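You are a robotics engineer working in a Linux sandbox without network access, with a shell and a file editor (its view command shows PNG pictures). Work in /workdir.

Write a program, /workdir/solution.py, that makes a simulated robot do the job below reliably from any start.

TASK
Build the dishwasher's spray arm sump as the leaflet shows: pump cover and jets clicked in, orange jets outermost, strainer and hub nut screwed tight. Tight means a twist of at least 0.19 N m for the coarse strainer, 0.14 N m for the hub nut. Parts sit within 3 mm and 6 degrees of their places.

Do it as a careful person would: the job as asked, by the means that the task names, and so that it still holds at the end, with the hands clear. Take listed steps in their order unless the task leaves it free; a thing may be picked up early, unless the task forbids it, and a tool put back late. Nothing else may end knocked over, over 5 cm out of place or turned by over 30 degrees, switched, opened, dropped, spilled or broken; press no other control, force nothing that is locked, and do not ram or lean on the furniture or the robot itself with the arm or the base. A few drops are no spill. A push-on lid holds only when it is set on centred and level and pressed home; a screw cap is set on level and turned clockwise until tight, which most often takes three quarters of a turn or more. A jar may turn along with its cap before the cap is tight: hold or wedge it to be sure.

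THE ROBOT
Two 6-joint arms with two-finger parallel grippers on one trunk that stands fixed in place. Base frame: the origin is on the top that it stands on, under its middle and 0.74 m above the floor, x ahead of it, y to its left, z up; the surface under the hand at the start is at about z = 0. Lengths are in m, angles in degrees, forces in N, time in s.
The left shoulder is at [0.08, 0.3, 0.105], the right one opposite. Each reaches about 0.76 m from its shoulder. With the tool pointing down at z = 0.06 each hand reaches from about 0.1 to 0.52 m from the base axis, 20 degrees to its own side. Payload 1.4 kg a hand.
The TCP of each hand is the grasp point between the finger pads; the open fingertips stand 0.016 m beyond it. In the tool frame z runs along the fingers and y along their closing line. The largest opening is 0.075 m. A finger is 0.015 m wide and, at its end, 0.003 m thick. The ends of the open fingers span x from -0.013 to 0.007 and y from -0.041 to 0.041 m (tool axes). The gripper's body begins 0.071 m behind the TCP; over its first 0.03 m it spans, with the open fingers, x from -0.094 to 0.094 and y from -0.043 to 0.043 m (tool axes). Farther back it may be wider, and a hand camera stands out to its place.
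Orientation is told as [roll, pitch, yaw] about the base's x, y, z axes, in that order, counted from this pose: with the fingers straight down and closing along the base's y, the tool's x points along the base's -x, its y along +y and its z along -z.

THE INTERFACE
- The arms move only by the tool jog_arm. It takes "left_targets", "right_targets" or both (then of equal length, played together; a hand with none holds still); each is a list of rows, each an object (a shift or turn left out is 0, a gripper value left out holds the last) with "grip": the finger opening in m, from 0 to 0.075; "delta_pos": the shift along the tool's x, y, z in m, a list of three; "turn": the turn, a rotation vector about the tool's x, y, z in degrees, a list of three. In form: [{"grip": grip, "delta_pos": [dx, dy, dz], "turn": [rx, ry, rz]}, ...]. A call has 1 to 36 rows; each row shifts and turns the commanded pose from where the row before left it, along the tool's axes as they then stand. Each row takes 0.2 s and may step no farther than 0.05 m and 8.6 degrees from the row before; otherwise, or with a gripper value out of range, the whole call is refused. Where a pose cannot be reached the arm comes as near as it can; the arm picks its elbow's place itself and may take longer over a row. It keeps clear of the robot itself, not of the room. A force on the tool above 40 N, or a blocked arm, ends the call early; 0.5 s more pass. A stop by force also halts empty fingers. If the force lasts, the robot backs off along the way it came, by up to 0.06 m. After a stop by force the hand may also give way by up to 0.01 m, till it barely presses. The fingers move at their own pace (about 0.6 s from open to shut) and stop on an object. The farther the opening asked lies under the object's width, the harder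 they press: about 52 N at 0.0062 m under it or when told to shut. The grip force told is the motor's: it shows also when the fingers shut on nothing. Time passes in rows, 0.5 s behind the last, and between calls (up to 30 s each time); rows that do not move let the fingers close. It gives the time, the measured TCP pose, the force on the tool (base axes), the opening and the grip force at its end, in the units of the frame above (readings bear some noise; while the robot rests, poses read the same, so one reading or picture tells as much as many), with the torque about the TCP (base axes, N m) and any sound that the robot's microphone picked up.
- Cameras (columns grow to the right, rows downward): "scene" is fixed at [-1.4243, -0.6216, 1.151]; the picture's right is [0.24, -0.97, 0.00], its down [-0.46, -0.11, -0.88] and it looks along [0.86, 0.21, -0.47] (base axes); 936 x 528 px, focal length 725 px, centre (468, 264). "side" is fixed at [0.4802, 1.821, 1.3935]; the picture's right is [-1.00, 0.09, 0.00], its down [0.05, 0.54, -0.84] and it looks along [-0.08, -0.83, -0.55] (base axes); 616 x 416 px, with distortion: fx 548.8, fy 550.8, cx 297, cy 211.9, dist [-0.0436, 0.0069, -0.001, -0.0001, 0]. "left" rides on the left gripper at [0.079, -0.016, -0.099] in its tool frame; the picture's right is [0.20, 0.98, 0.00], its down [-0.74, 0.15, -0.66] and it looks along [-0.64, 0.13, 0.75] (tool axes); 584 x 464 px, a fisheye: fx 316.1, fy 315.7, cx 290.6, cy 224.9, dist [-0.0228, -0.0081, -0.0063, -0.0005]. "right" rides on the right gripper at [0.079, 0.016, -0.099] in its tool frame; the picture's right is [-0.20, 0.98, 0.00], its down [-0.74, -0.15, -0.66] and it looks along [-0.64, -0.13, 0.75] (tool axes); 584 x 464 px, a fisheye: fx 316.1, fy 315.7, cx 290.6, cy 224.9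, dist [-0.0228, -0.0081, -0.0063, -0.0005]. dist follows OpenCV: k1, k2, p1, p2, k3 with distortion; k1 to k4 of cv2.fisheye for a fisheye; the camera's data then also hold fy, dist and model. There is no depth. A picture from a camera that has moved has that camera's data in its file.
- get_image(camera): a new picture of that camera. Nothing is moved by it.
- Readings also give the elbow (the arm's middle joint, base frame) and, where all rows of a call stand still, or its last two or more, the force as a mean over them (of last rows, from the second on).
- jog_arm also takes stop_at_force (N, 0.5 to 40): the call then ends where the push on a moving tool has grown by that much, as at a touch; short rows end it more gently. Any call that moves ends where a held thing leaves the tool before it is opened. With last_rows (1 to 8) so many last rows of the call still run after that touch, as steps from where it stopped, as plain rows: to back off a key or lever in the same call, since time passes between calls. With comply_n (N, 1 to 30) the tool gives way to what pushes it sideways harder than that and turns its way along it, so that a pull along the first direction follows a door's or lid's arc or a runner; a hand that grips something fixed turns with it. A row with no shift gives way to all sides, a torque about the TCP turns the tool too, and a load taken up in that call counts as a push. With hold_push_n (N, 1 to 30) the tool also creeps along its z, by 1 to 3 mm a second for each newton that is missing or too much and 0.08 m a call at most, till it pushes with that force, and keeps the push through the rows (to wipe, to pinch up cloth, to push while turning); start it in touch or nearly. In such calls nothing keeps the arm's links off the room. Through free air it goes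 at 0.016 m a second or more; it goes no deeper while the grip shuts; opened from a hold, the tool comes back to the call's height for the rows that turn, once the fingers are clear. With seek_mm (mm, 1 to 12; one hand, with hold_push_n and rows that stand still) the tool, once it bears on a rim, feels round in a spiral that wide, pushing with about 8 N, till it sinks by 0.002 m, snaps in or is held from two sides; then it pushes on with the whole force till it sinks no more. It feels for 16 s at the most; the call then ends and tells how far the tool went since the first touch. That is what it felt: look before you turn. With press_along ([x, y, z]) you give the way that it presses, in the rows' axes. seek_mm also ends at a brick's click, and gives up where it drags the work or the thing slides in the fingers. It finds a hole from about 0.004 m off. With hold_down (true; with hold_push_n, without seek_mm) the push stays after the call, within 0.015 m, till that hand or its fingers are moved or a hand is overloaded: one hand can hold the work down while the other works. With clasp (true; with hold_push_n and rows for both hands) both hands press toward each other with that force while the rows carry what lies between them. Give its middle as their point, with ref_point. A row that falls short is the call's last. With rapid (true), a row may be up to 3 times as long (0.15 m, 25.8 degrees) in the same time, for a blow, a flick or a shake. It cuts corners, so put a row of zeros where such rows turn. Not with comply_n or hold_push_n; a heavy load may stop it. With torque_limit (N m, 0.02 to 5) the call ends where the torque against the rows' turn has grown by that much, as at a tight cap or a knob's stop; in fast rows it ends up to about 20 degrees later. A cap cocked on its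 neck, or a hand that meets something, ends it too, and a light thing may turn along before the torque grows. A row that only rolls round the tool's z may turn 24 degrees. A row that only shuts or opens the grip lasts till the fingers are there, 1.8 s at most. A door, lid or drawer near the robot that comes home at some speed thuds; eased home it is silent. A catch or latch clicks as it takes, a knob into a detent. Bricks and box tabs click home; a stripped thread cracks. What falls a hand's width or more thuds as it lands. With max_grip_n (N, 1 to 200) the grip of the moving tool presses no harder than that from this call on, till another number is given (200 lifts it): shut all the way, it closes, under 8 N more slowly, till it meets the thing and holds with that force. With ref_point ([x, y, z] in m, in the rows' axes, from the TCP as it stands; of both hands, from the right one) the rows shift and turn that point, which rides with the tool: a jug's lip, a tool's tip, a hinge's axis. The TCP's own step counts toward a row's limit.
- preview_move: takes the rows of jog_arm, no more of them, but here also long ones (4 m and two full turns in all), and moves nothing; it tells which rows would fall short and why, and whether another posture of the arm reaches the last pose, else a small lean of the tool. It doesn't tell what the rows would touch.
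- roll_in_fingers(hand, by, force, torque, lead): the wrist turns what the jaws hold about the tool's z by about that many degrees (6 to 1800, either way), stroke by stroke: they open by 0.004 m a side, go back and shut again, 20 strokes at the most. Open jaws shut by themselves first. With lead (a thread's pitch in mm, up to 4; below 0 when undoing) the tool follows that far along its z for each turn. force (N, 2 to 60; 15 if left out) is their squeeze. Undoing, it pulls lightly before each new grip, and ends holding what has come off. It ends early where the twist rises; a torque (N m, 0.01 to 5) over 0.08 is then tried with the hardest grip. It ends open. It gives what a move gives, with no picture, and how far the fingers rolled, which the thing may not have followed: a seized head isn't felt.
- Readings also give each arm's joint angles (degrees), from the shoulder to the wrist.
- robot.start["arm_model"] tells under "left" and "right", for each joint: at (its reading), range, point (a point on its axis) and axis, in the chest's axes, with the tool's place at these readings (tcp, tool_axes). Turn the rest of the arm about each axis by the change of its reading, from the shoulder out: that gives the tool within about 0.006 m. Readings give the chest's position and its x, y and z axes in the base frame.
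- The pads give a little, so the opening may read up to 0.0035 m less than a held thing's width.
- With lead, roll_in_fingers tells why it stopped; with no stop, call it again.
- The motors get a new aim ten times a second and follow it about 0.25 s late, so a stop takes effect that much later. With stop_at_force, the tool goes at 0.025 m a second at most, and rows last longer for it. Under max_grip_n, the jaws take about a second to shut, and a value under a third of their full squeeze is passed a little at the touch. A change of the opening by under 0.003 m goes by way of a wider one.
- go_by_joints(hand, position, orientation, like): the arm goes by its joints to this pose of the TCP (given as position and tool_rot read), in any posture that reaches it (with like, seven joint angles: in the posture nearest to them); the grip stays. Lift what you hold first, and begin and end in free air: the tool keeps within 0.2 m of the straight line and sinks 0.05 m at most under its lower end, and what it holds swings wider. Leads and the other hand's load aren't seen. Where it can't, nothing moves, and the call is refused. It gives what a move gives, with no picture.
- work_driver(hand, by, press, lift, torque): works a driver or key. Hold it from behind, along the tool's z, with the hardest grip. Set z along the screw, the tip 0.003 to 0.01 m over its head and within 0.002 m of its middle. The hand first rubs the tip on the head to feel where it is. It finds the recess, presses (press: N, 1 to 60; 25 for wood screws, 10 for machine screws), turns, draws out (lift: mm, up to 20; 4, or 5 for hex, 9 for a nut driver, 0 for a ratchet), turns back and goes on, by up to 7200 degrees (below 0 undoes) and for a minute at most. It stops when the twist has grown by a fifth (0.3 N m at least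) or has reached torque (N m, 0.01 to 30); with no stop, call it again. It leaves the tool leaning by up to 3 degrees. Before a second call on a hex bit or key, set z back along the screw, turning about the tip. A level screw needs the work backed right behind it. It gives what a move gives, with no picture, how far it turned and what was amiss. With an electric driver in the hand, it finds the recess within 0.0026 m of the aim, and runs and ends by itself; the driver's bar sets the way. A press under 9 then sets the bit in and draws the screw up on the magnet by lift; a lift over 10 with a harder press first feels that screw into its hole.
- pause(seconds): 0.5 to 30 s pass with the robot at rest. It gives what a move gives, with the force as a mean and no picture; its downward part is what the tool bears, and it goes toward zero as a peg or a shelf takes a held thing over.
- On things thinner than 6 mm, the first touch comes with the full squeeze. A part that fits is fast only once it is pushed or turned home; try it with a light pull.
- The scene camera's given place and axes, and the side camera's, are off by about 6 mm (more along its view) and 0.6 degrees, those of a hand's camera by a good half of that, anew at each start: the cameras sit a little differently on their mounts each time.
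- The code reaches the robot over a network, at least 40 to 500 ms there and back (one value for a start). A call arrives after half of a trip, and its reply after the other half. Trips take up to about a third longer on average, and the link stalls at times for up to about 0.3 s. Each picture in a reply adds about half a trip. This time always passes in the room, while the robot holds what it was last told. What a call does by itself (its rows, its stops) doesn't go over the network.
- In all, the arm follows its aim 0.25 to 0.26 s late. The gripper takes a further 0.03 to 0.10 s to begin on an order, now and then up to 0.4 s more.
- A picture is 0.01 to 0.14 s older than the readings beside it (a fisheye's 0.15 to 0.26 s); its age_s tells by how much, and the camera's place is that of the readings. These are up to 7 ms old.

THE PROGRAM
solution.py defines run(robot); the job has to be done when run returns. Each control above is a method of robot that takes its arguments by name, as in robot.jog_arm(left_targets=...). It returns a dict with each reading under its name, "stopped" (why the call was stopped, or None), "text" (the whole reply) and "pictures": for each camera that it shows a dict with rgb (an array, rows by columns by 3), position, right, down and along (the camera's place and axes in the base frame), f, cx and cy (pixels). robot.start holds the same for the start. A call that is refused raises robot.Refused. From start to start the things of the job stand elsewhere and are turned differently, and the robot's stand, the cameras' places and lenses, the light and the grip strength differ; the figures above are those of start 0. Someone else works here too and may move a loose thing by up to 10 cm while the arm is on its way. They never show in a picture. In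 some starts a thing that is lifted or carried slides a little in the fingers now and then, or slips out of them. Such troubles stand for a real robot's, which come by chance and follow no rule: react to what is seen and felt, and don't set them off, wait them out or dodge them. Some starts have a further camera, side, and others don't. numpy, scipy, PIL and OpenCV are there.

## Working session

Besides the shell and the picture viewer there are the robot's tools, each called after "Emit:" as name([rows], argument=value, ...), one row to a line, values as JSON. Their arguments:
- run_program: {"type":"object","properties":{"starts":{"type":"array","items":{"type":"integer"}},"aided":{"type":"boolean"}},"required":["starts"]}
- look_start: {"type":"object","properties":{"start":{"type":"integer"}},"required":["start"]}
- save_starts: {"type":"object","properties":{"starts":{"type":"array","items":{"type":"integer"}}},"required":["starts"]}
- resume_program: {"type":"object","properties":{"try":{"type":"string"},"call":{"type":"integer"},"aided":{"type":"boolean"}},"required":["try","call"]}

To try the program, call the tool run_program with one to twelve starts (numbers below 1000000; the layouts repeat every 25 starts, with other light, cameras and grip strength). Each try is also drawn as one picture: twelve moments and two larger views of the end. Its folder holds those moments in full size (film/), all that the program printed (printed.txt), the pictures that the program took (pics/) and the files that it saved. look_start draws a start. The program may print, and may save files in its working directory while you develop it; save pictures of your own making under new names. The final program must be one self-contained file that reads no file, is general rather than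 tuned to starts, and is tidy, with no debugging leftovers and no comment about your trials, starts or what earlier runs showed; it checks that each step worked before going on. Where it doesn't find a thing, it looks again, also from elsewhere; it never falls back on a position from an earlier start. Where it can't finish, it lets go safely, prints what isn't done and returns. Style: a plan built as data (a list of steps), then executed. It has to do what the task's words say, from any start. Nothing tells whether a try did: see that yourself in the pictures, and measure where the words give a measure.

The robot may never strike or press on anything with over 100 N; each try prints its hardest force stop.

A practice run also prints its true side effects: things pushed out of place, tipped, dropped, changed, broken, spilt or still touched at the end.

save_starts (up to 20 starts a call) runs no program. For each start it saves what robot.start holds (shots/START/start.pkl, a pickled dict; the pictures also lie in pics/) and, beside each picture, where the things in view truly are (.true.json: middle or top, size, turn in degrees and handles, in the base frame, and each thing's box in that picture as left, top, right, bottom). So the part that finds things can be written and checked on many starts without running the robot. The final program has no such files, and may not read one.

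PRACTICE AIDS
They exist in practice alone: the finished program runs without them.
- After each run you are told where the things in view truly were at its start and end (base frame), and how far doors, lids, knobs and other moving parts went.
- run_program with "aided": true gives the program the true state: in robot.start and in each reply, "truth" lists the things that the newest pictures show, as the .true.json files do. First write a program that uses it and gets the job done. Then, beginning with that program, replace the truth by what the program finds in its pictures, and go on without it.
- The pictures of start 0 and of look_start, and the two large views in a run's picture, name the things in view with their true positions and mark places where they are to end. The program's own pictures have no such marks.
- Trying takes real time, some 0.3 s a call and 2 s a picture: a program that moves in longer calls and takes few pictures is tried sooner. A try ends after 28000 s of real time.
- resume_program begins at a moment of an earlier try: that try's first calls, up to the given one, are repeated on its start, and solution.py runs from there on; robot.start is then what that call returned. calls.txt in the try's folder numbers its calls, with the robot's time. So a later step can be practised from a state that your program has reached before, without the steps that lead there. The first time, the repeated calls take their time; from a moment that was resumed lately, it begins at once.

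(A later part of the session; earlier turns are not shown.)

```bash
cd /workdir && cat src/n_job.py
```

```text
from m_choosing import *  # DEV


# ---------------------------------------------------------------- the job

STOWED = (35, -25, 100, 88, 0, 0)
VANTAGES = ([(facing, -5, 78, 90, 25, -85) for facing in (0, 12, -14)]
            + [(facing, 10, 62, 90, -25, 85) for facing in (35, 20)])
LOOKOUTS = ([(facing, -5, 78, 90, 25, -85) for facing in (8, 30, 52, -14, -36, -58, -80, -102)],
            [(facing, -5, 78, 90, -25, 85) for facing in (-91, -69)]
            + [(facing, 10, 62, 90, -25, 85) for facing in (-47, -25, -3, 19, 41, 63)])


class Job:
    """The right arm carries out the steps; each action is a method that raises Trouble if it fails."""

    ATTEMPTS = 8

    def __init__(self, robot):
        self.robot = robot
        self.arm, self.idle_arm = Arm(robot, "right"), Arm(robot, "left")
        body = Shape().tube(60, 0, 400).solid((-150, -850, 0), (750, WALL / MM, 400))
        for arm in (self.arm, self.idle_arm):
            body.tube(66 if arm is self.arm else 100, 0, 145, arm.chain.base[:2] / MM)
        self.bench = Bench(self.arm, Kind("robot", body))
        self.hand = Hand(self.arm, self.bench)
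        self.planner = Planner(self.hand)
        self.prepared = self.oriented = self.surveyed = False
        self.parts, self.failures = {}, 0

    def carry_out(self, step):
        """Tries a step till it has worked, looking at everything anew after each failure."""
        for self.failures in range(self.ATTEMPTS):
            say('=====', step.action, step.kind.name, self.failures)  # DEV
            try:
                if not self.prepared:
                    self.prepare()
                if not self.oriented:
                    self.orient()
                if not self.surveyed and not self.bench.held:
                    self.survey()
                getattr(self, step.action)(step)
                return True
            except Exception as trouble:
                print(f"{step}: {trouble}")
                say('TROUBLE', str(trouble), '' if isinstance(trouble, Trouble) else __import__('traceback').format_exc())  # DEV
                self.oriented = self.surveyed = False
        return False

    # -- looking round

    def prepare(self):
        """Puts the left arm out of the way, and finds how the right hand's camera sits."""
        self.idle_arm.follow(self.idle_arm.overhead(STOWED))
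        mounted = self.arm.find_mount(self.robot.start["pictures"]["right"])
        for joints in LOOKOUTS[0]:
            if not mounted:
                self.arm.follow(self.arm.overhead(joints))
                mounted = self.arm.find_mount(self.robot.get_image(camera="right")["pictures"]["right"])
        say('mount', mounted)  # DEV
        self.prepared = True

    def look_from(self, joints):
        self.hand.go(self.arm.overhead(joints))
        return self.bench.look()

    def orient(self):
        """Frees the hand from the work, takes it up and finds the sump."""
        arm, bench = self.arm, self.bench
        if bench.held and bench.held.placed:
            self.hand.let_go()
        if not bench.held and arm.opening < 0.004:
            arm.grip(0.008)
        if arm.cramped:
            self.hand.move(shifted(arm.pose, heading(arm.joints[0]) * 0.03 + Z * 0.015))
        lookouts = VANTAGES if bench.located else VANTAGES + LOOKOUTS[0] + LOOKOUTS[1]
        if not any(bench.locate_sump(self.look_from(joints)) for joints in lookouts):
            raise Trouble("the sump is nowhere to be seen")
        for thing in bench.things:
            if thing.placed and thing.kind is SPRAY_ARM:
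                bench.find_turn(thing, bench.look())
        self.oriented = True

    def survey(self):
        """Finds all loose things. If a part stays missing, it looks from elsewhere, and in the tub."""
        bench, views = self.bench, []
        doubted = bench.loose()
        bench.things = [thing for thing in bench.things if thing not in doubted]
        for lookouts in LOOKOUTS:
            views += [self.look_from(joints) for joints in lookouts]
            bench.things += [thing for thing in doubted if bench.confirm(thing, views)]
            doubted = []
            bench.find_beside_sump(views)
            if not any(kind.pinches for kind in bench.missing()):
                break
        else:
            bench.find_in_sump(views)
        self.surveyed = True

    # -- bringing a part to its seat

    def fetch(self, step):
        """Picks up a part for this step. It is set down anew first if no grasp suits its seat, if it
        lies and had better be stood up, or if it keeps failing as it is held."""
        bench, hand, planner = self.bench, self.hand, self.planner
        for laid in range(5):
            things = [bench.held] if bench.held else [thing for thing in bench.loose() if thing.kind is step.kind]
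            if not things:
                raise Trouble(f"no {step.kind.name} is to be seen")
            lying = laid < 2 and angle_between(things[0].pose[:3, 2], Z) > 60
            afresh = step.kind.stands and (lying or bench.held and self.failures > 1)
            for thing in () if afresh else things:
                grasp = planner.best_grasp(thing, step)
                if grasp:
                    if not bench.held:
                        hand.pick(thing, *grasp)
                    self.parts[step] = thing
                    return thing
            _, pose, grasp = planner.best_lay(things[0], step)
            if not bench.held:
                hand.pick(things[0], *grasp)
            hand.lay(pose)
            self.find_again(things[0])
        raise Trouble(f"the {step.kind.name} cannot be turned the right way up")

    def find_again(self, thing):
        """Sees how a part that was set down has come to rest."""
        arm, bench = self.arm, self.bench
        bench.things.remove(thing)
        views = []
        for rung in (4, 7):
            self.hand.go(arm.ladder(arm.pose)[1:rung + 1], grip=OPEN)
            views.append(bench.look())
        if not bench.find_near(thing.kind, thing.middle, views):
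            self.survey()

    def set_in(self, step):
        """Brings the held part over its seat, lowers it from gate to gate and feels it in.
        Each time it catches on a rim, the next try aims a little to another side."""
        arm, bench, hand = self.arm, self.bench, self.hand
        thing, room, hold = bench.held, bench.room(), bench.hold
        score = self.planner.rate_seats(step, inverse(hold)[None], bench.pinch, room)[:, 0]
        if step.torque:
            seats = shifted(self.planner.seats(step), Z * step.rest * MM)
            score += hand.stroke(seats @ inverse(hold), bench.pinch, room, seats[0, :3, 3], STROKE) / 20
        if score.max() < 0:
            raise Trouble(f"the {thing.kind.name} cannot be set in as it is held")
        within = (step.play * MM / 2, 0.002, 1, 0.4 if step.kind is SCREEN else 6)
        loose = [bench.one(kind) for kind in step.seat if kind is not TUB]

        def seat():
            return self.planner.seats(step)[score.argmax()]

        def tool_at(height, aside=0):
            return shifted(seat(), Z * height * MM + aside) @ inverse(bench.hold)

        def height_now():
            return (arm.pose @ bench.hold - seat())[2, 3] / MM

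        def measure():
            view = bench.look(*loose)
            seen = [bench.sight(base, view, 0.001, 3) for base in loose]
            say('  seat off', (thing.pose - seat())[:3, 3] / MM, spin_of(thing.pose @ inverse(seat())))  # DEV
            return view, all(seen)

        def lower(height, aside=0):
            if gap(bench.hold, hold)[1] > 5:
                if self.planner.rate_seats(step, inverse(bench.hold)[None], bench.pinch, room)[score.argmax()] < 0:
                    raise Trouble(f"the {thing.kind.name} has turned in the fingers")
            if height_now() > height + 14:
                hand.move(tool_at(height + 8), 0.005)
            hand.settle(tool_at(height, aside), bench.hold[:3, 3], within)

        def press(force):
            arm.lean_on(seat()[:3, 3], -Z * force)
            arm.ease(0.8)
            hand.check_grip()

        def sink(aside, snaps):
            """Goes down by steps, and presses lightly where the part stays behind. Tells if it gets down."""
            lower(step.entry + 3, aside)
            for height in (*np.arange(step.entry - 6, step.rest, -9), step.rest - 2.5):
                caught = max(height + 3.5, step.depth)
                if arm.snaps == snaps and height_now() > height + 1:
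                    arm.nudge(tool_at(height, aside), bench.hold[:3, 3], within, free=False)
                    say('  probe got', height, height_now(), aside * 1000)  # DEV
                if arm.snaps == snaps and height_now() > caught:
                    press(step.touch)
                    say('  pressed', height_now())  # DEV
                    if arm.snaps == snaps and height_now() > caught:
                        return False
            return True

        def feel_in(aside):
            """Tells if the part has snapped in or, if it is not to snap, is seen to have gone in."""
            snaps = arm.snaps
            if not sink(aside, snaps) and step.push:
                hand.seek(step.push)
                say('  sought', height_now())  # DEV
            say('  down', height_now())  # DEV
            for share in (0.4, 1, 1.3, 1.5) if step.push else ():
                if arm.snaps == snaps and -9 < height_now() < step.depth + 1:
                    press(step.push * share)
            arm.ease(0.8)
            hand.check_grip()
            if step.push:
                return arm.snaps > snaps
            measure()
            return step.admits((thing.pose - seat())[:3, 3] / MM)

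        say('seat', score.max(), 'joints', arm.chain.solve(tool_at(0)))  # DEV
        ladder = arm.ladder(tool_at(step.gates[1]))
        hand.travel(ladder[min(len(ladder) - 1, round((step.gates[0] - step.gates[1]) / 10))])
        view, seen = measure()
        bench.check_unmoved(view)
        if not seen and step.push:
            raise Trouble("the place for the part is not where it was")
        for gate in step.gates[1:]:
            for _ in range(3):
                lower(gate)
                measure()
                if np.abs(arm.miss(tool_at(gate), bench.hold[:3, 3], within)).max() < 2:
                    break
        for attempt in range(3 if step.push else 6):
            thing.placed = feel_in(heading(137.5 * attempt + 60 * self.failures) * np.sqrt(attempt) * MM)
            if thing.placed:
                return
            hand.move(shifted(arm.pose, Z * (step.gates[-1] + 3 - height_now()) * MM), 0.003, free=False)
            measure()
            lower(step.gates[-1])
            measure()
        raise Trouble(f"the {thing.kind.name} does not go in")

    def to_seat(self, thing, step):
        """Takes a part to sit in its place, turned as it is."""
        seats = self.planner.seats(step)
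        turn = seats[0, :3, :3] if step.kind is SCREEN else about(2, bearing(thing.pose[:3, 0]))
        self.bench.put(thing, frame(seats[0, :3, 3], turn))

    def seen_seated(self, thing, step, depth):
        """Tells if a part is seen to sit in its place, from here or from farther off. None if unseen."""
        arm, bench, seated = self.arm, self.bench, None
        for attempt in range(4):
            if attempt:
                self.hand.go(arm.ladder(arm.pose)[:5] if attempt == 1 else arm.overhead(VANTAGES[attempt - 2]))
            self.to_seat(thing, step)
            seat = thing.pose
            if bench.sight(thing, bench.look(thing), 0.0015, 2, 0.002):
                off = (thing.pose - seat)[:3, 3] / MM
                say('  SEATED', off)  # DEV
                seated = np.hypot(*off[:2]) < 4 and off[2] < depth
                if seated:
                    return True
                if bench.match.support > 0.6 and bench.match.count > 100 and attempt:
                    return False
        return seated

    def seen_on_thread(self, thing, pivot, near):
        """Sees how a part stands on its thread, from here if the hand is near, and else from above."""
        bench = self.bench
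        for joints in [None] * near + VANTAGES:
            thing.stand(pivot, bearing(thing.pose[:3, 0]))
            view = self.look_from(joints) if joints else bench.look(thing)
            if joints and thing.kind.period:
                bench.find_turn(thing, view)
            if bench.sight(thing, view, 0.001, 8, 0.002):
                thing.stand(pivot, bearing(thing.pose[:3, 0]))
                return True
        return False

    # -- the actions

    def bring(self, step):
        """Fetches a part and sets it in, unless it has got there in an earlier try. Returns it."""
        seat = self.planner.seats(step)[0]
        for thing in self.bench.loose() if self.failures and not step.push else ():
            if thing.kind is step.kind and step.admits((thing.pose - seat)[:3, 3] / MM):
                thing.placed, self.parts[step] = angle_between(thing.pose[:3, 2], Z) < 6, thing
        if step not in self.parts or not self.parts[step].placed:
            self.fetch(step)
            self.set_in(step)
        return self.parts[step]

    def insert(self, step):
        """Sets a part in, lets go of it and sees that it has gone down into its place."""
        thing = self.bring(step)
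        if self.bench.held:
            self.hand.let_go()
        if not self.seen_seated(thing, step, step.depth + 0.5):
            thing.placed = False
            raise Trouble(f"the {thing.kind.name} does not sit in its place")

    def click(self, step):
        """Presses a part in till it is heard to snap, and lets go without its popping out."""
        thing = self.bring(step)
        snaps = self.arm.snaps
        try:
            if self.bench.held:
                self.hand.let_go()
        finally:
            thing.placed = self.arm.snaps >= snaps
            self.to_seat(thing, step)
        if not thing.placed:
            raise Trouble(f"the {thing.kind.name} has popped out again")

    def screw(self, step):
        """Sets a part on its thread and turns it, stroke by stroke, till it is tight."""
        arm, bench, hand = self.arm, self.bench, self.hand
        thing, grasp, turned = self.bring(step), None, 0
        while turned > -3600:
            pivot = self.planner.seats(step)[0, :3, 3]
            if not bench.held:
                thing.placed = self.seen_on_thread(thing, pivot, near=bool(turned))
                if not thing.placed:
                    raise Trouble(f"the {thing.kind.name} is not seen on its thread")
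                degrees, grasp = self.planner.best_stroke(thing, pivot, STROKE)
                hand.grasp(thing, *grasp, 0)
            elif not grasp:
                degrees = -hand.stroke(arm.pose[None], bench.pinch, bench.room(), pivot, STROKE)[0]
            if hand.twist(pivot, degrees, step.torque):
                hand.let_go()
                if self.seen_seated(thing, step, 4) is False:
                    raise Trouble(f"the {thing.kind.name} is tight, but does not sit in its place")
                return
            turned += min(degrees, -30)
            if grasp and not thing.kind.period:
                hand.wind_back(pivot, degrees, *grasp)
            else:
                hand.let_go()
            say('  AFTER', turned, thing.middle * 1000)  # DEV
        raise Trouble(f"the {thing.kind.name} does not come tight")

    def align(self, step):
        """Pushes the spray arm round till it lies in line, within so many degrees of play."""
        bench = self.bench
        thing = bench.one(step.kind)
        for _ in range(8):
            self.to_seat(thing, step)
            if not any(bench.find_turn(thing, self.look_from(joints)) for joints in VANTAGES):
                raise Trouble(f"the {thing.kind.name} is not to be seen")
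            off = wrap(bearing(self.planner.seats(step)[0, :3, 0]) - bearing(thing.pose[:3, 0]), 180)
            say('  align', off)  # DEV
            if abs(off) < step.play:
                return
            tool, degrees = self.planner.best_push(thing, off)
            self.hand.push(thing, tool, degrees)
            bench.put(thing, turn_about(thing.middle, Z * degrees) @ thing.pose)
        raise Trouble(f"the {thing.kind.name} does not stay in line")

    def withdraw(self):
        """Puts back whatever is still held, and takes the hand up and away."""
        bench, hand = self.bench, self.hand
        try:
            if bench.held and bench.held.placed:
                hand.let_go()
            elif bench.held:
                hand.lay(hand.grasped, wary=False)
            hand.go(self.arm.overhead(LOOKOUTS[0][4]))
        except (Trouble, self.robot.Refused) as trouble:
            print(f"While withdrawing: {trouble}")


def run(robot):
    job = Job(robot)
    for index, step in enumerate(PLAN):
        if not job.carry_out(step):
            print("Not done:", "; ".join(map(str, PLAN[index:])))
            break
    else:
        print("The sump is built.")
    job.withdraw()
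```

```bash
cd /workdir && cat src/l_hand.py src/k_bench.py
```

```text
from k_bench import *  # DEV


# ---------------------------------------------------------------- handling parts

BACK = frame(-Z * 0.03)
STROKE, RUN_UP, WRIST_FRICTION = -180, 4, 0.13


class Hand:
    """Rates grasps, and picks up, carries, pushes, turns and lets go of parts."""

    def __init__(self, arm, bench):
        self.arm, self.bench = arm, bench
        self.grasped, self.misses = None, []

    # -- what the hand can do

    def rate(self, tools, pinch, room, rise=0):
        """How well the hand fits at each of these poses; minus infinity where it does not."""
        _, first, copies = np.unique(np.rint(tools.reshape(-1, 16) * 1e4).astype(int), axis=0,
                                     return_index=True, return_inverse=True)
        poses = tools.reshape(-1, 4, 4)[first]
        slack = np.min([self.arm.chain.slack(each)
                        for each in (poses, poses @ BACK, shifted(poses, Z * rise))], axis=0)
        fits = (slack > pinch.slack) & (poses[:, 2, 2] < -0.3)
        poses, opened, shut = poses[fits], self.arm.points(pinch.opening), self.arm.points(pinch.width)
        ends = [points[points[:, 2] > TIP - 0.012] for points in (opened, shut)]
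        tips = room.clearance(poses, np.vstack(ends))
        body = np.minimum(room.clearance(poses, opened[opened[:, 2] <= TIP - 0.012]),
                          room.clearance(poses @ BACK, opened))
        ease = np.minimum(body, 13) + np.minimum(tips, 6) + np.interp(slack[fits], (0, SLACK, 14), (-16, 2.5, 7))
        upright = -poses[:, 2, 2] - np.abs(poses[:, 2, 1])
        score = np.full(len(fits), -np.inf)
        for miss in self.misses:
            near = np.linalg.norm(poses[:, :3, 3] - miss[:3, 3], axis=1) < 0.025
            ease -= 20 * (near & ((poses[:, :3, :3] * miss[:3, :3]).sum((1, 2)) > 2.8))
        score[fits] = np.where((tips >= 0) & (body >= 2), np.maximum(20 + ease + 12 * upright, 1), -np.inf)
        return score[copies.ravel()].reshape(tools.shape[:-2])

    def stroke(self, tools, pinch, room, pivot, degrees):
        """By how many of so many degrees the hand can turn about an upright axis from each pose."""
        count = int(np.ceil(abs(degrees) / 15))
        turns = np.array([turn_about(pivot, Z * angle) for angle in np.linspace(0, degrees, count + 1)[1:]])
        fits = np.isfinite(self.rate(turns[:, None] @ tools, pinch, room))
        return np.cumprod(fits, axis=0).sum(0) * abs(degrees) / count

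    # -- moving

    def go(self, poses, **options):
        done = self.arm.follow(poses, **options)
        self.check_grip()
        if not done:
            raise Trouble("the arm was stopped: " + (self.arm.reply["stopped"] or "it would meet itself"))

    def move(self, goal, step=0.01, **options):
        self.go(straight(self.arm.pose, goal, step), **options)

    def check_grip(self):
        bench, thing = self.bench, self.bench.held
        if thing and self.arm.opening < bench.pinch.width - 0.006:
            bench.held = None
            raise Trouble(f"the {thing.kind.name} has left the fingers")

    def settle(self, goal, point, within):
        """Creeps to a goal near by, till the readings put a point of the hand there, or nearly."""
        for attempt in range(8):
            miss = self.arm.miss(goal, point, within)
            say('  miss', miss * np.repeat(within, (2, 1, 2, 1)) * [1000, 1000, 1000, 1, 1, 1], 'way', self.arm.way, 'fr', self.arm.friction * 10)  # DEV
            if np.abs(miss).max() < 1.15 ** attempt:
                return True
            self.arm.nudge(goal, point, within)
            self.check_grip()
            if self.arm.strained():
                self.arm.ease()
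                return False
        return False

    def travel(self, goal, opening=None):
        arm, bench = self.arm, self.bench
        points = arm.points(opening)
        if bench.held:
            points = np.vstack([points, carry(bench.hold, np.vstack(bench.held.kind.pieces))])
        path = arm.route(goal, bench.room(), points)
        if path is None:
            raise Trouble("there is no clear way for the hand")
        self.go(path, grip=opening)

    # -- handling

    def see(self, thing, view, shift, yaw):
        if not self.bench.sight(thing, view, shift, yaw):
            raise Trouble(f"the {thing.kind.name} is not where it was")

    def grasp(self, thing, pinch, tool, rung=6):
        """Goes to a part, looks where it is by now, and shuts the jaws on it.
        A grasp that fails is shunned afterwards."""
        arm, bench = self.arm, self.bench
        say('grasp', thing.kind.name, 'width', pinch.width * 1000, 'tool z', (thing.pose @ tool)[:3, 2] * 100, 'joints', arm.chain.solve(thing.pose @ tool))  # DEV
        self.misses.append(thing.pose @ tool)
        ladder = arm.ladder(thing.pose @ tool @ BACK)
        self.travel(ladder[min(len(ladder) - 1, rung)], pinch.opening)
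        view = bench.look(thing)
        bench.check_unmoved(view, thing)
        self.see(thing, view, 0.004, 4)
        if rung:
            self.move(thing.pose @ tool @ frame(-Z * 0.022), 0.015)
            self.see(thing, bench.look(thing), 0.002, 2)
        self.settle(thing.pose @ tool @ frame(-Z * 0.018), Z * TIP, (0.002, 0.006, 3, 4))
        self.move(thing.pose @ tool @ frame(-Z * 0.004), 0.005)
        self.shut(thing, pinch, tool)
        self.misses.pop()

    def shut(self, thing, pinch, tool):
        """Brings the fingers round a part and shuts them."""
        arm, bench = self.arm, self.bench
        for _ in range(2):
            bench.sight(thing, bench.look(thing), 0.001, 1, 0.0005)
            if self.settle(thing.pose @ tool, Z * TIP, (0.0015, 0.0012, 2, 3)):
                break
            self.move(arm.pose @ frame(-Z * 0.008), 0.004, free=False)
            self.settle(thing.pose @ tool @ frame(-Z * 0.01), Z * TIP, (0.0015, 0.003, 2, 3))
        else:
            raise Trouble(f"the fingers do not get round the {thing.kind.name}")
        arm.grip(0, thing.kind.squeeze)
        if not -0.005 < arm.opening - pinch.width < 0.003:
            arm.grip(pinch.opening)
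            raise Trouble(f"the jaws have not shut on the {thing.kind.name}")
        self.grasped = thing.pose
        bench.take(thing, pinch, tool[:3, 1])

    def pick(self, thing, pinch, tool):
        self.grasp(thing, pinch, tool)
        thing.placed = False
        self.move(shifted(self.arm.pose, Z * 0.015), 0.006, free=False)
        self.bench.look()

    def lay(self, pose, wary=True):
        """Sets the held part down on the table or the board."""
        arm, bench = self.arm, self.bench
        self.travel(shifted(pose, Z * 0.03) @ inverse(bench.hold))
        if wary:
            bench.check_unmoved(bench.look())
        self.move(shifted(pose, Z * 0.008) @ inverse(bench.hold), 0.006)
        bench.look()
        for height in (0.004, -0.001):
            arm.nudge(shifted(pose, Z * height) @ inverse(bench.hold), bench.hold[:3, 3], (0.004, 0.001, 2, 6),
                      free=height > 0)
        self.let_go()

    def seek(self, force):
        """Feels round for the hole under the held part, and presses the part into it."""
        arm = self.arm
        down = -arm.pose[2, :3]
        if arm.send([], rest=10, hold_push_n=force, press_along=down.tolist(), seek_mm=3):
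            arm.lost_aim()
            if arm.follow(straight(arm.pose, shifted(arm.pose, -Z * 0.005), 0.002), free=False, stop_at_force=1):
                arm.aim = arm.solve(shifted(arm.pose, -Z * 0.012))
        self.check_grip()

    def orbit(self, pivot, degrees, step=5, sink=0):
        """The poses of the hand as it turns about an upright axis."""
        start = shifted(self.arm.pose, -Z * sink)
        return [turn_about(pivot, Z * angle) @ start
                for angle in np.linspace(0, degrees, int(abs(degrees) / step) + 2)]

    def twist(self, pivot, degrees, torque):
        """Screws the held part on by up to so many degrees. Tells if it has come tight.

        The hand turns fast while the thread runs free, and else creeps. The part is tight when the
        twist beyond the wrist's friction is well over the torque, or stays over it as the hand goes on.
        """
        arm, path = self.arm, self.orbit(pivot, degrees, 2, 0.003)
        done = straining = 0
        while done < len(path) - 1:
            ahead = 2 if straining == 0 else 1
            self.go(path[done + 1:done + ahead + 1], free=False, rest=2)
            done += ahead
            twist = arm.torque[2] - WRIST_FRICTION
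            say('   TW cmd', bearing(path[min(done, len(path) - 1)][:3, 1]), 'got', bearing(arm.pose[:3, 1]), 'Tz', float(arm.torque[2]), 'w', arm.opening * 1000)  # DEV
            straining = straining + 1 if twist > 0.8 * torque else 0
            if twist > 2.2 * torque or (straining > 20 and twist > 1.3 * torque):
                return True
            if not straining and done < len(path) - 1:
                if arm.follow(path[:done:-2][::-1], free=False, torque_limit=0.2):
                    done = len(path)
                else:
                    done = int(np.argmin([gap(arm.pose, pose)[1] for pose in path]))
                self.check_grip()
                say('  TW stroke', degrees, 'Tz', float(arm.torque[2]), 'left', gap(arm.pose, path[-1])[1], 'z', (arm.pose @ self.bench.hold)[2, 3] * 1000)  # DEV
        return False

    def release(self):
        arm, bench = self.arm, self.bench
        bench.held.pose, bench.held = arm.pose @ bench.hold, None
        arm.drift.shaken(0.001)
        arm.ease(0.8)
        arm.grip(bench.pinch.opening)

    def let_go(self):
        """Opens the jaws and draws them back, as far as the joints allow."""
        self.release()
        start, *path = self.arm.pose, *straight(self.arm.pose, self.arm.pose @ BACK, 0.008)
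        self.go([start] + [pose for pose in path if self.arm.chain.within(self.arm.solve(pose)) > 0])

    def push(self, thing, tool, degrees):
        """Swings a thing round its upright axis, by a touch of the fingertips from the side."""
        arm, bench, run_up = self.arm, self.bench, RUN_UP * np.sign(degrees)

        def tool_at(angle):
            return turn_about(thing.middle, Z * angle) @ thing.pose @ tool

        self.travel(arm.ladder(tool_at(-run_up))[:3][-1], POKE.opening)
        bench.sight(thing, bench.look(), 0.001, 1)
        self.move(tool_at(-run_up), 0.005)
        self.settle(tool_at(-run_up), Z * TIP, (0.002, 0.002, 3, 4))
        self.go([tool_at(angle) for angle in np.linspace(-run_up, degrees, int(abs(degrees) / 2) + 5)[1:]])
        self.settle(tool_at(degrees), Z * TIP, (0.002, 0.003, 3, 4))
        self.move(tool_at(degrees - run_up), 0.004)

    def wind_back(self, pivot, degrees, pinch, tool):
        """Takes a fresh hold of a round part, so many degrees back from where the hand has turned it."""
        thing = self.bench.held
        self.release()
        thing.stand(pivot, bearing(self.grasped[:3, 0]))
        end = thing.pose @ tool
        self.go([turn_about(pivot, Z * angle) @ end for angle in np.linspace(degrees, 0, int(abs(degrees) / 7) + 2)])
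        self.shut(thing, pinch, tool)
from j_finding import *  # DEV


# ---------------------------------------------------------------- keeping track of things

LOOSE = [SCREEN, SPRAY_ARM, CUP, BOTTLE, FILTER, COVER, STRAINER, IMPELLER, VALVE, NUT, WASHER,
         *[BLUE_JET] * 4, *[ORANGE_JET] * 2]


class Bench:
    """The things on the table and the one in the hand, as the hand's camera has seen them."""

    def __init__(self, arm, robot):
        self.arm, self.robot = arm, Thing(robot, np.eye(4), True)
        self.things = [self.robot] + [Thing(kind, np.eye(4), True) for kind in (TUB, JIG, BEHIND)]
        self.held = self.pinch = self.hold = self.first_hold = None
        self.located, self.suspects, self.match = False, [], Match(None, 0, 0, None)

    def one(self, kind):
        return next(thing for thing in self.things if thing.kind is kind)

    def loose(self):
        return [thing for thing in self.things if not thing.placed and thing is not self.held]

    def jets(self):
        return [thing for thing in self.things if thing.kind in (BLUE_JET, ORANGE_JET) and thing.placed]

    def solids(self, *without):
        return [thing.solid for thing in self.things if thing not in (*without, self.held)]

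    def screens(self, *without):
        return [(Group(self.solids(self.one(BEHIND), *without)), np.eye(4))]

    def room(self, *without):
        return Room(self.solids(*without))

    def put(self, thing, pose):
        for jet in self.jets() if thing.kind is SPRAY_ARM else ():
            jet.pose = pose @ inverse(thing.pose) @ jet.pose
        thing.pose = pose

    # -- the hand and what it holds

    def look(self, *unsure):
        """Takes a picture, and from it learns how the held part sits and where the hand is."""
        arm, view = self.arm, self.arm.picture()
        if self.held:
            self.see_hold(view)
            view.free = view.beside(carry(self.hold, piece) for piece in self.held.kind.pieces)
        view.pose = arm.pose @ arm.mount
        before, match = arm.pose, Match(np.eye(4), 0, 0, 0)  # DEV
        if self.located:
            marks = [thing for thing in self.things if thing not in (*unsure, self.held)
                     and (thing.kind.snug if thing.placed else thing.kind.pinches and not self.held)]
            scene = Group([thing.solid for thing in marks], self.solids(*marks))
            match = self.match = search(view, scene, np.eye(4), 1.5 * arm.drift.ways(), keep=2)
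            if match.count > 30 and match.support > (0.4 if match.count > 100 else 0.5):
                arm.correct(inverse(match.pose) @ arm.pose, match.spread)
        view.pose = arm.pose @ arm.mount
        if self.held:
            self.held.pose = arm.pose @ self.hold
        n = devlog.view(view, self, match)  # DEV
        say('  look', n, match.support, int(match.count), 'moved', (arm.pose - before)[:3, 3] * 1000, spin_of(arm.pose @ inverse(before)), 'resid', (inverse(match.pose) @ before - arm.pose)[:3, 3] * 1000, devlog.truth(arm, self.held))  # DEV
        return view

    def take(self, thing, pinch, closing):
        """The jaws have shut on a part; they have centred it and turned it square to the pads."""
        hold = inverse(self.arm.pose) @ thing.pose
        centre = carry(hold, pinch.centre)
        hold = shifted(turn_about(centre, swing(hold[:3, :3] @ closing, Y)) @ hold, -Y * centre[1])
        self.held, self.pinch, self.hold, self.first_hold = thing, pinch, hold, hold

    def see_hold(self, view):
        """Sees how the part sits in the fingers. It takes clear signs to believe that it has slid."""
        shape, centre = self.held.kind.shape, carry(self.first_hold, self.pinch.centre)
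        others = [(Group(self.solids()), inverse(self.arm.pose))]
        first = self.first_hold
        match = refine([view], shape, first, freedom(centre, (0.001, 0.0004, 0.001), 0.5), others)
        for turn, gain, support in ((1.5, 3, 0.5), (12, 6, 0.62)):
            slid = search(view, shape, first, freedom(centre, (0.006, 0.0006, 0.006), (1, turn, 1)), others)
            if slid.count > 1.15 * match.count + gain and slid.support > max(match.support, support):
                match, self.first_hold = slid, slid.pose
                say('  SLID', turn, (slid.pose - first)[:3, 3] * 1000, spin_of(slid.pose @ inverse(first)))  # DEV
        if match.support < 0.25:
            ways = freedom(centre, (0.005, 0.001, 0.005), (4, 6, 4))
            slid = max((search(view, shape, turn_about(centre, Y * angle) @ first, ways, others, keep=2)
                        for angle in range(-75, 76, 15)), key=merit)
            if slid.count > 2 * match.count + 10 and slid.support > 0.46:
                match, self.first_hold = slid, slid.pose
                say('  SLID', 'far', (slid.pose - first)[:3, 3] * 1000, spin_of(slid.pose @ inverse(first)))  # DEV
        say('  hold', match.support, int(match.count), slid.support, int(slid.count), 'centre', carry(match.pose, self.pinch.centre) * 1000, 'turn', spin_of(match.pose @ inverse(self.first_hold)))  # DEV
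        if match.support > 0.3:
            self.hold = match.pose

    # -- the things

    def sight(self, thing, view, shift, yaw, rise=0.001):
        """Brings a thing's pose up to date, if the view shows it within these bounds."""
        tilt = 0.2 if angle_between(thing.pose[:3, 2], Z) < 3 else 1.5
        ways = np.vstack([freedom(thing.middle, (shift, shift, rise), (tilt, tilt, yaw)),
                          self.arm.drift.ways()])
        match = search(view, thing.kind.shape, thing.pose, ways, self.screens(thing))
        say('  sight', thing.kind.name, match.support, int(match.count), 'by', (carry(match.pose, thing.kind.middle) - thing.middle) * 1000, spin_of(match.pose @ inverse(thing.pose)), 'at', carry(match.pose, thing.kind.middle) * 1000, devlog.truth(self.arm, thing))  # DEV
        seen = match.support > 0.4 and match.count > 10
        if seen:
            self.put(thing, match.pose)
        return seen

    def check_unmoved(self, view, *without):
        """Makes sure that the sump and the loose things in view are where they were last seen."""
        if self.match.support < 0.28 and self.match.count > 100 * self.match.support:
            raise Trouble("the sump has been moved")
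        for thing in self.loose():
            if thing not in (*without, *self.suspects) and np.linalg.norm(thing.middle - view.eye) < 0.3:
                ways = freedom(thing.middle, 0.003, 1)
                match = refine([view], *thing.solid, ways, self.screens(thing), (6, 3, 1.5))
                if match.support < 0.2 and match.count > 30 * match.support:
                    self.suspects.append(thing)
                    say('  unmoved?', thing.kind.name, match.support, match.count, thing.middle * 1000)  # DEV
                    raise Trouble(f"the {thing.kind.name} has been moved")

    def locate_sump(self, view):
        """Finds the sump, with all that is built into it, wherever the latest view shows it."""
        last = self.one(TUB).pose
        into, stays = inverse(last), (self.robot, self.one(BEHIND) if self.located else None)
        built = [thing for thing in self.things if thing.placed and thing not in stays]
        sump = Group(*([(thing.kind.shape, into @ thing.pose) for thing in built if thing.kind.snug == snug]
                       for snug in (True, False)))
        pose = find_sump(view, sump, self.arm.drift.ways(), last if self.located else None)
        if pose is not None and pose is not last:
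            for thing in built:
                thing.pose = pose @ into @ thing.pose
            self.arm.drift.shaken(0.003)
            self.located = True
        return pose is not None

    def confirm(self, thing, views):
        """Tells if several views together show a thing where it was, and brings it up to date."""
        others = self.screens(thing)
        match = refine(best_views(views, thing.kind, thing.pose, others), *thing.solid,
                       freedom(thing.middle, 0.002, 2), others)
        say('  confirm', thing.kind.name, match.support, int(match.count), (carry(match.pose, thing.kind.middle) - thing.middle) * 1000)  # DEV
        if match.support > 0.54 and match.count > 20:
            self.put(thing, match.pose)
            return True
        return False

    def missing(self):
        kinds = list(LOOSE)
        for thing in self.things:
            if thing.kind in kinds:
                kinds.remove(thing.kind)
        return kinds

    def floor(self, top):
        """How high each cell of the grid lies, up to the top; below zero where no part can be fetched."""
        self.robot.pose = screw(self.arm.drift.state[:6])
        floor = np.minimum(Room([thing.solid for thing in self.things if thing.placed]).height(GRID), top)
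        barred = Room([self.robot.solid, self.one(BEHIND).solid]).height(GRID) > 0
        return np.where(barred | (np.linalg.norm(GRID - self.arm.chain.base, axis=-1) > 0.68), -MM, floor)

    def find_one(self, kind, views, floor, unmasked=(), perched=False):
        known = Group([thing.solid for thing in self.things if thing is not self.held and not (
            thing.placed and thing.kind in (self.robot.kind, JIG, BEHIND, *unmasked))]).pieces()
        pose = find(views, kind, floor, known, self.screens(), perched)
        if pose is not None:
            self.things.append(Thing(kind, pose))
            say('   ', devlog.truth(self.arm, self.things[-1], True))  # DEV
        return pose is not None

    def find_near(self, kind, spot, views):
        near = np.linalg.norm((GRID - spot)[..., :2], axis=-1) < 0.1
        return self.find_one(kind, views, np.where(near, self.floor(BOARD * MM), -MM))

    def find_beside_sump(self, views):
        floor = self.floor(BOARD * MM)
        for kind in self.missing():
            self.find_one(kind, views, floor)

    def find_in_sump(self, views):
        """Looks for what is missing in the tub and on what is built, lying there or else perched."""
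        for kind in self.missing():
            for perched, top in ((False, 1), (False, RIM * MM), (True, RIM * MM)) if kind.pinches else ():
                if self.find_one(kind, views, self.floor(top), (TUB, SCREEN, SPRAY_ARM), perched):
                    break

    def find_turn(self, thing, view):
        """Finds how far a placed thing has swung round on its axis. Tells if the view shows it."""
        ways = np.vstack([freedom(thing.middle, 0.001, (0.2, 0.2, 5)), self.arm.drift.ways()])
        match = max((refine([view], thing.kind.shape, turn_about(thing.middle, Z * yaw) @ thing.pose, ways,
                            self.screens(thing, *self.jets()), (8, 6, 4, 3, 2, 1.5))
                     for yaw in range(-90, 90, 6)), key=merit)
        say('  turn', match.support, int(match.count), bearing(match.pose[:3, 0]), devlog.truth(self.arm, thing))  # DEV
        seen = match.support > 0.4 and match.count > 40
        if seen:
            yaw = bearing(match.pose[:3, 0]) - bearing(thing.pose[:3, 0])
            self.put(thing, turn_about(thing.middle, Z * yaw) @ thing.pose)
        return seen
```

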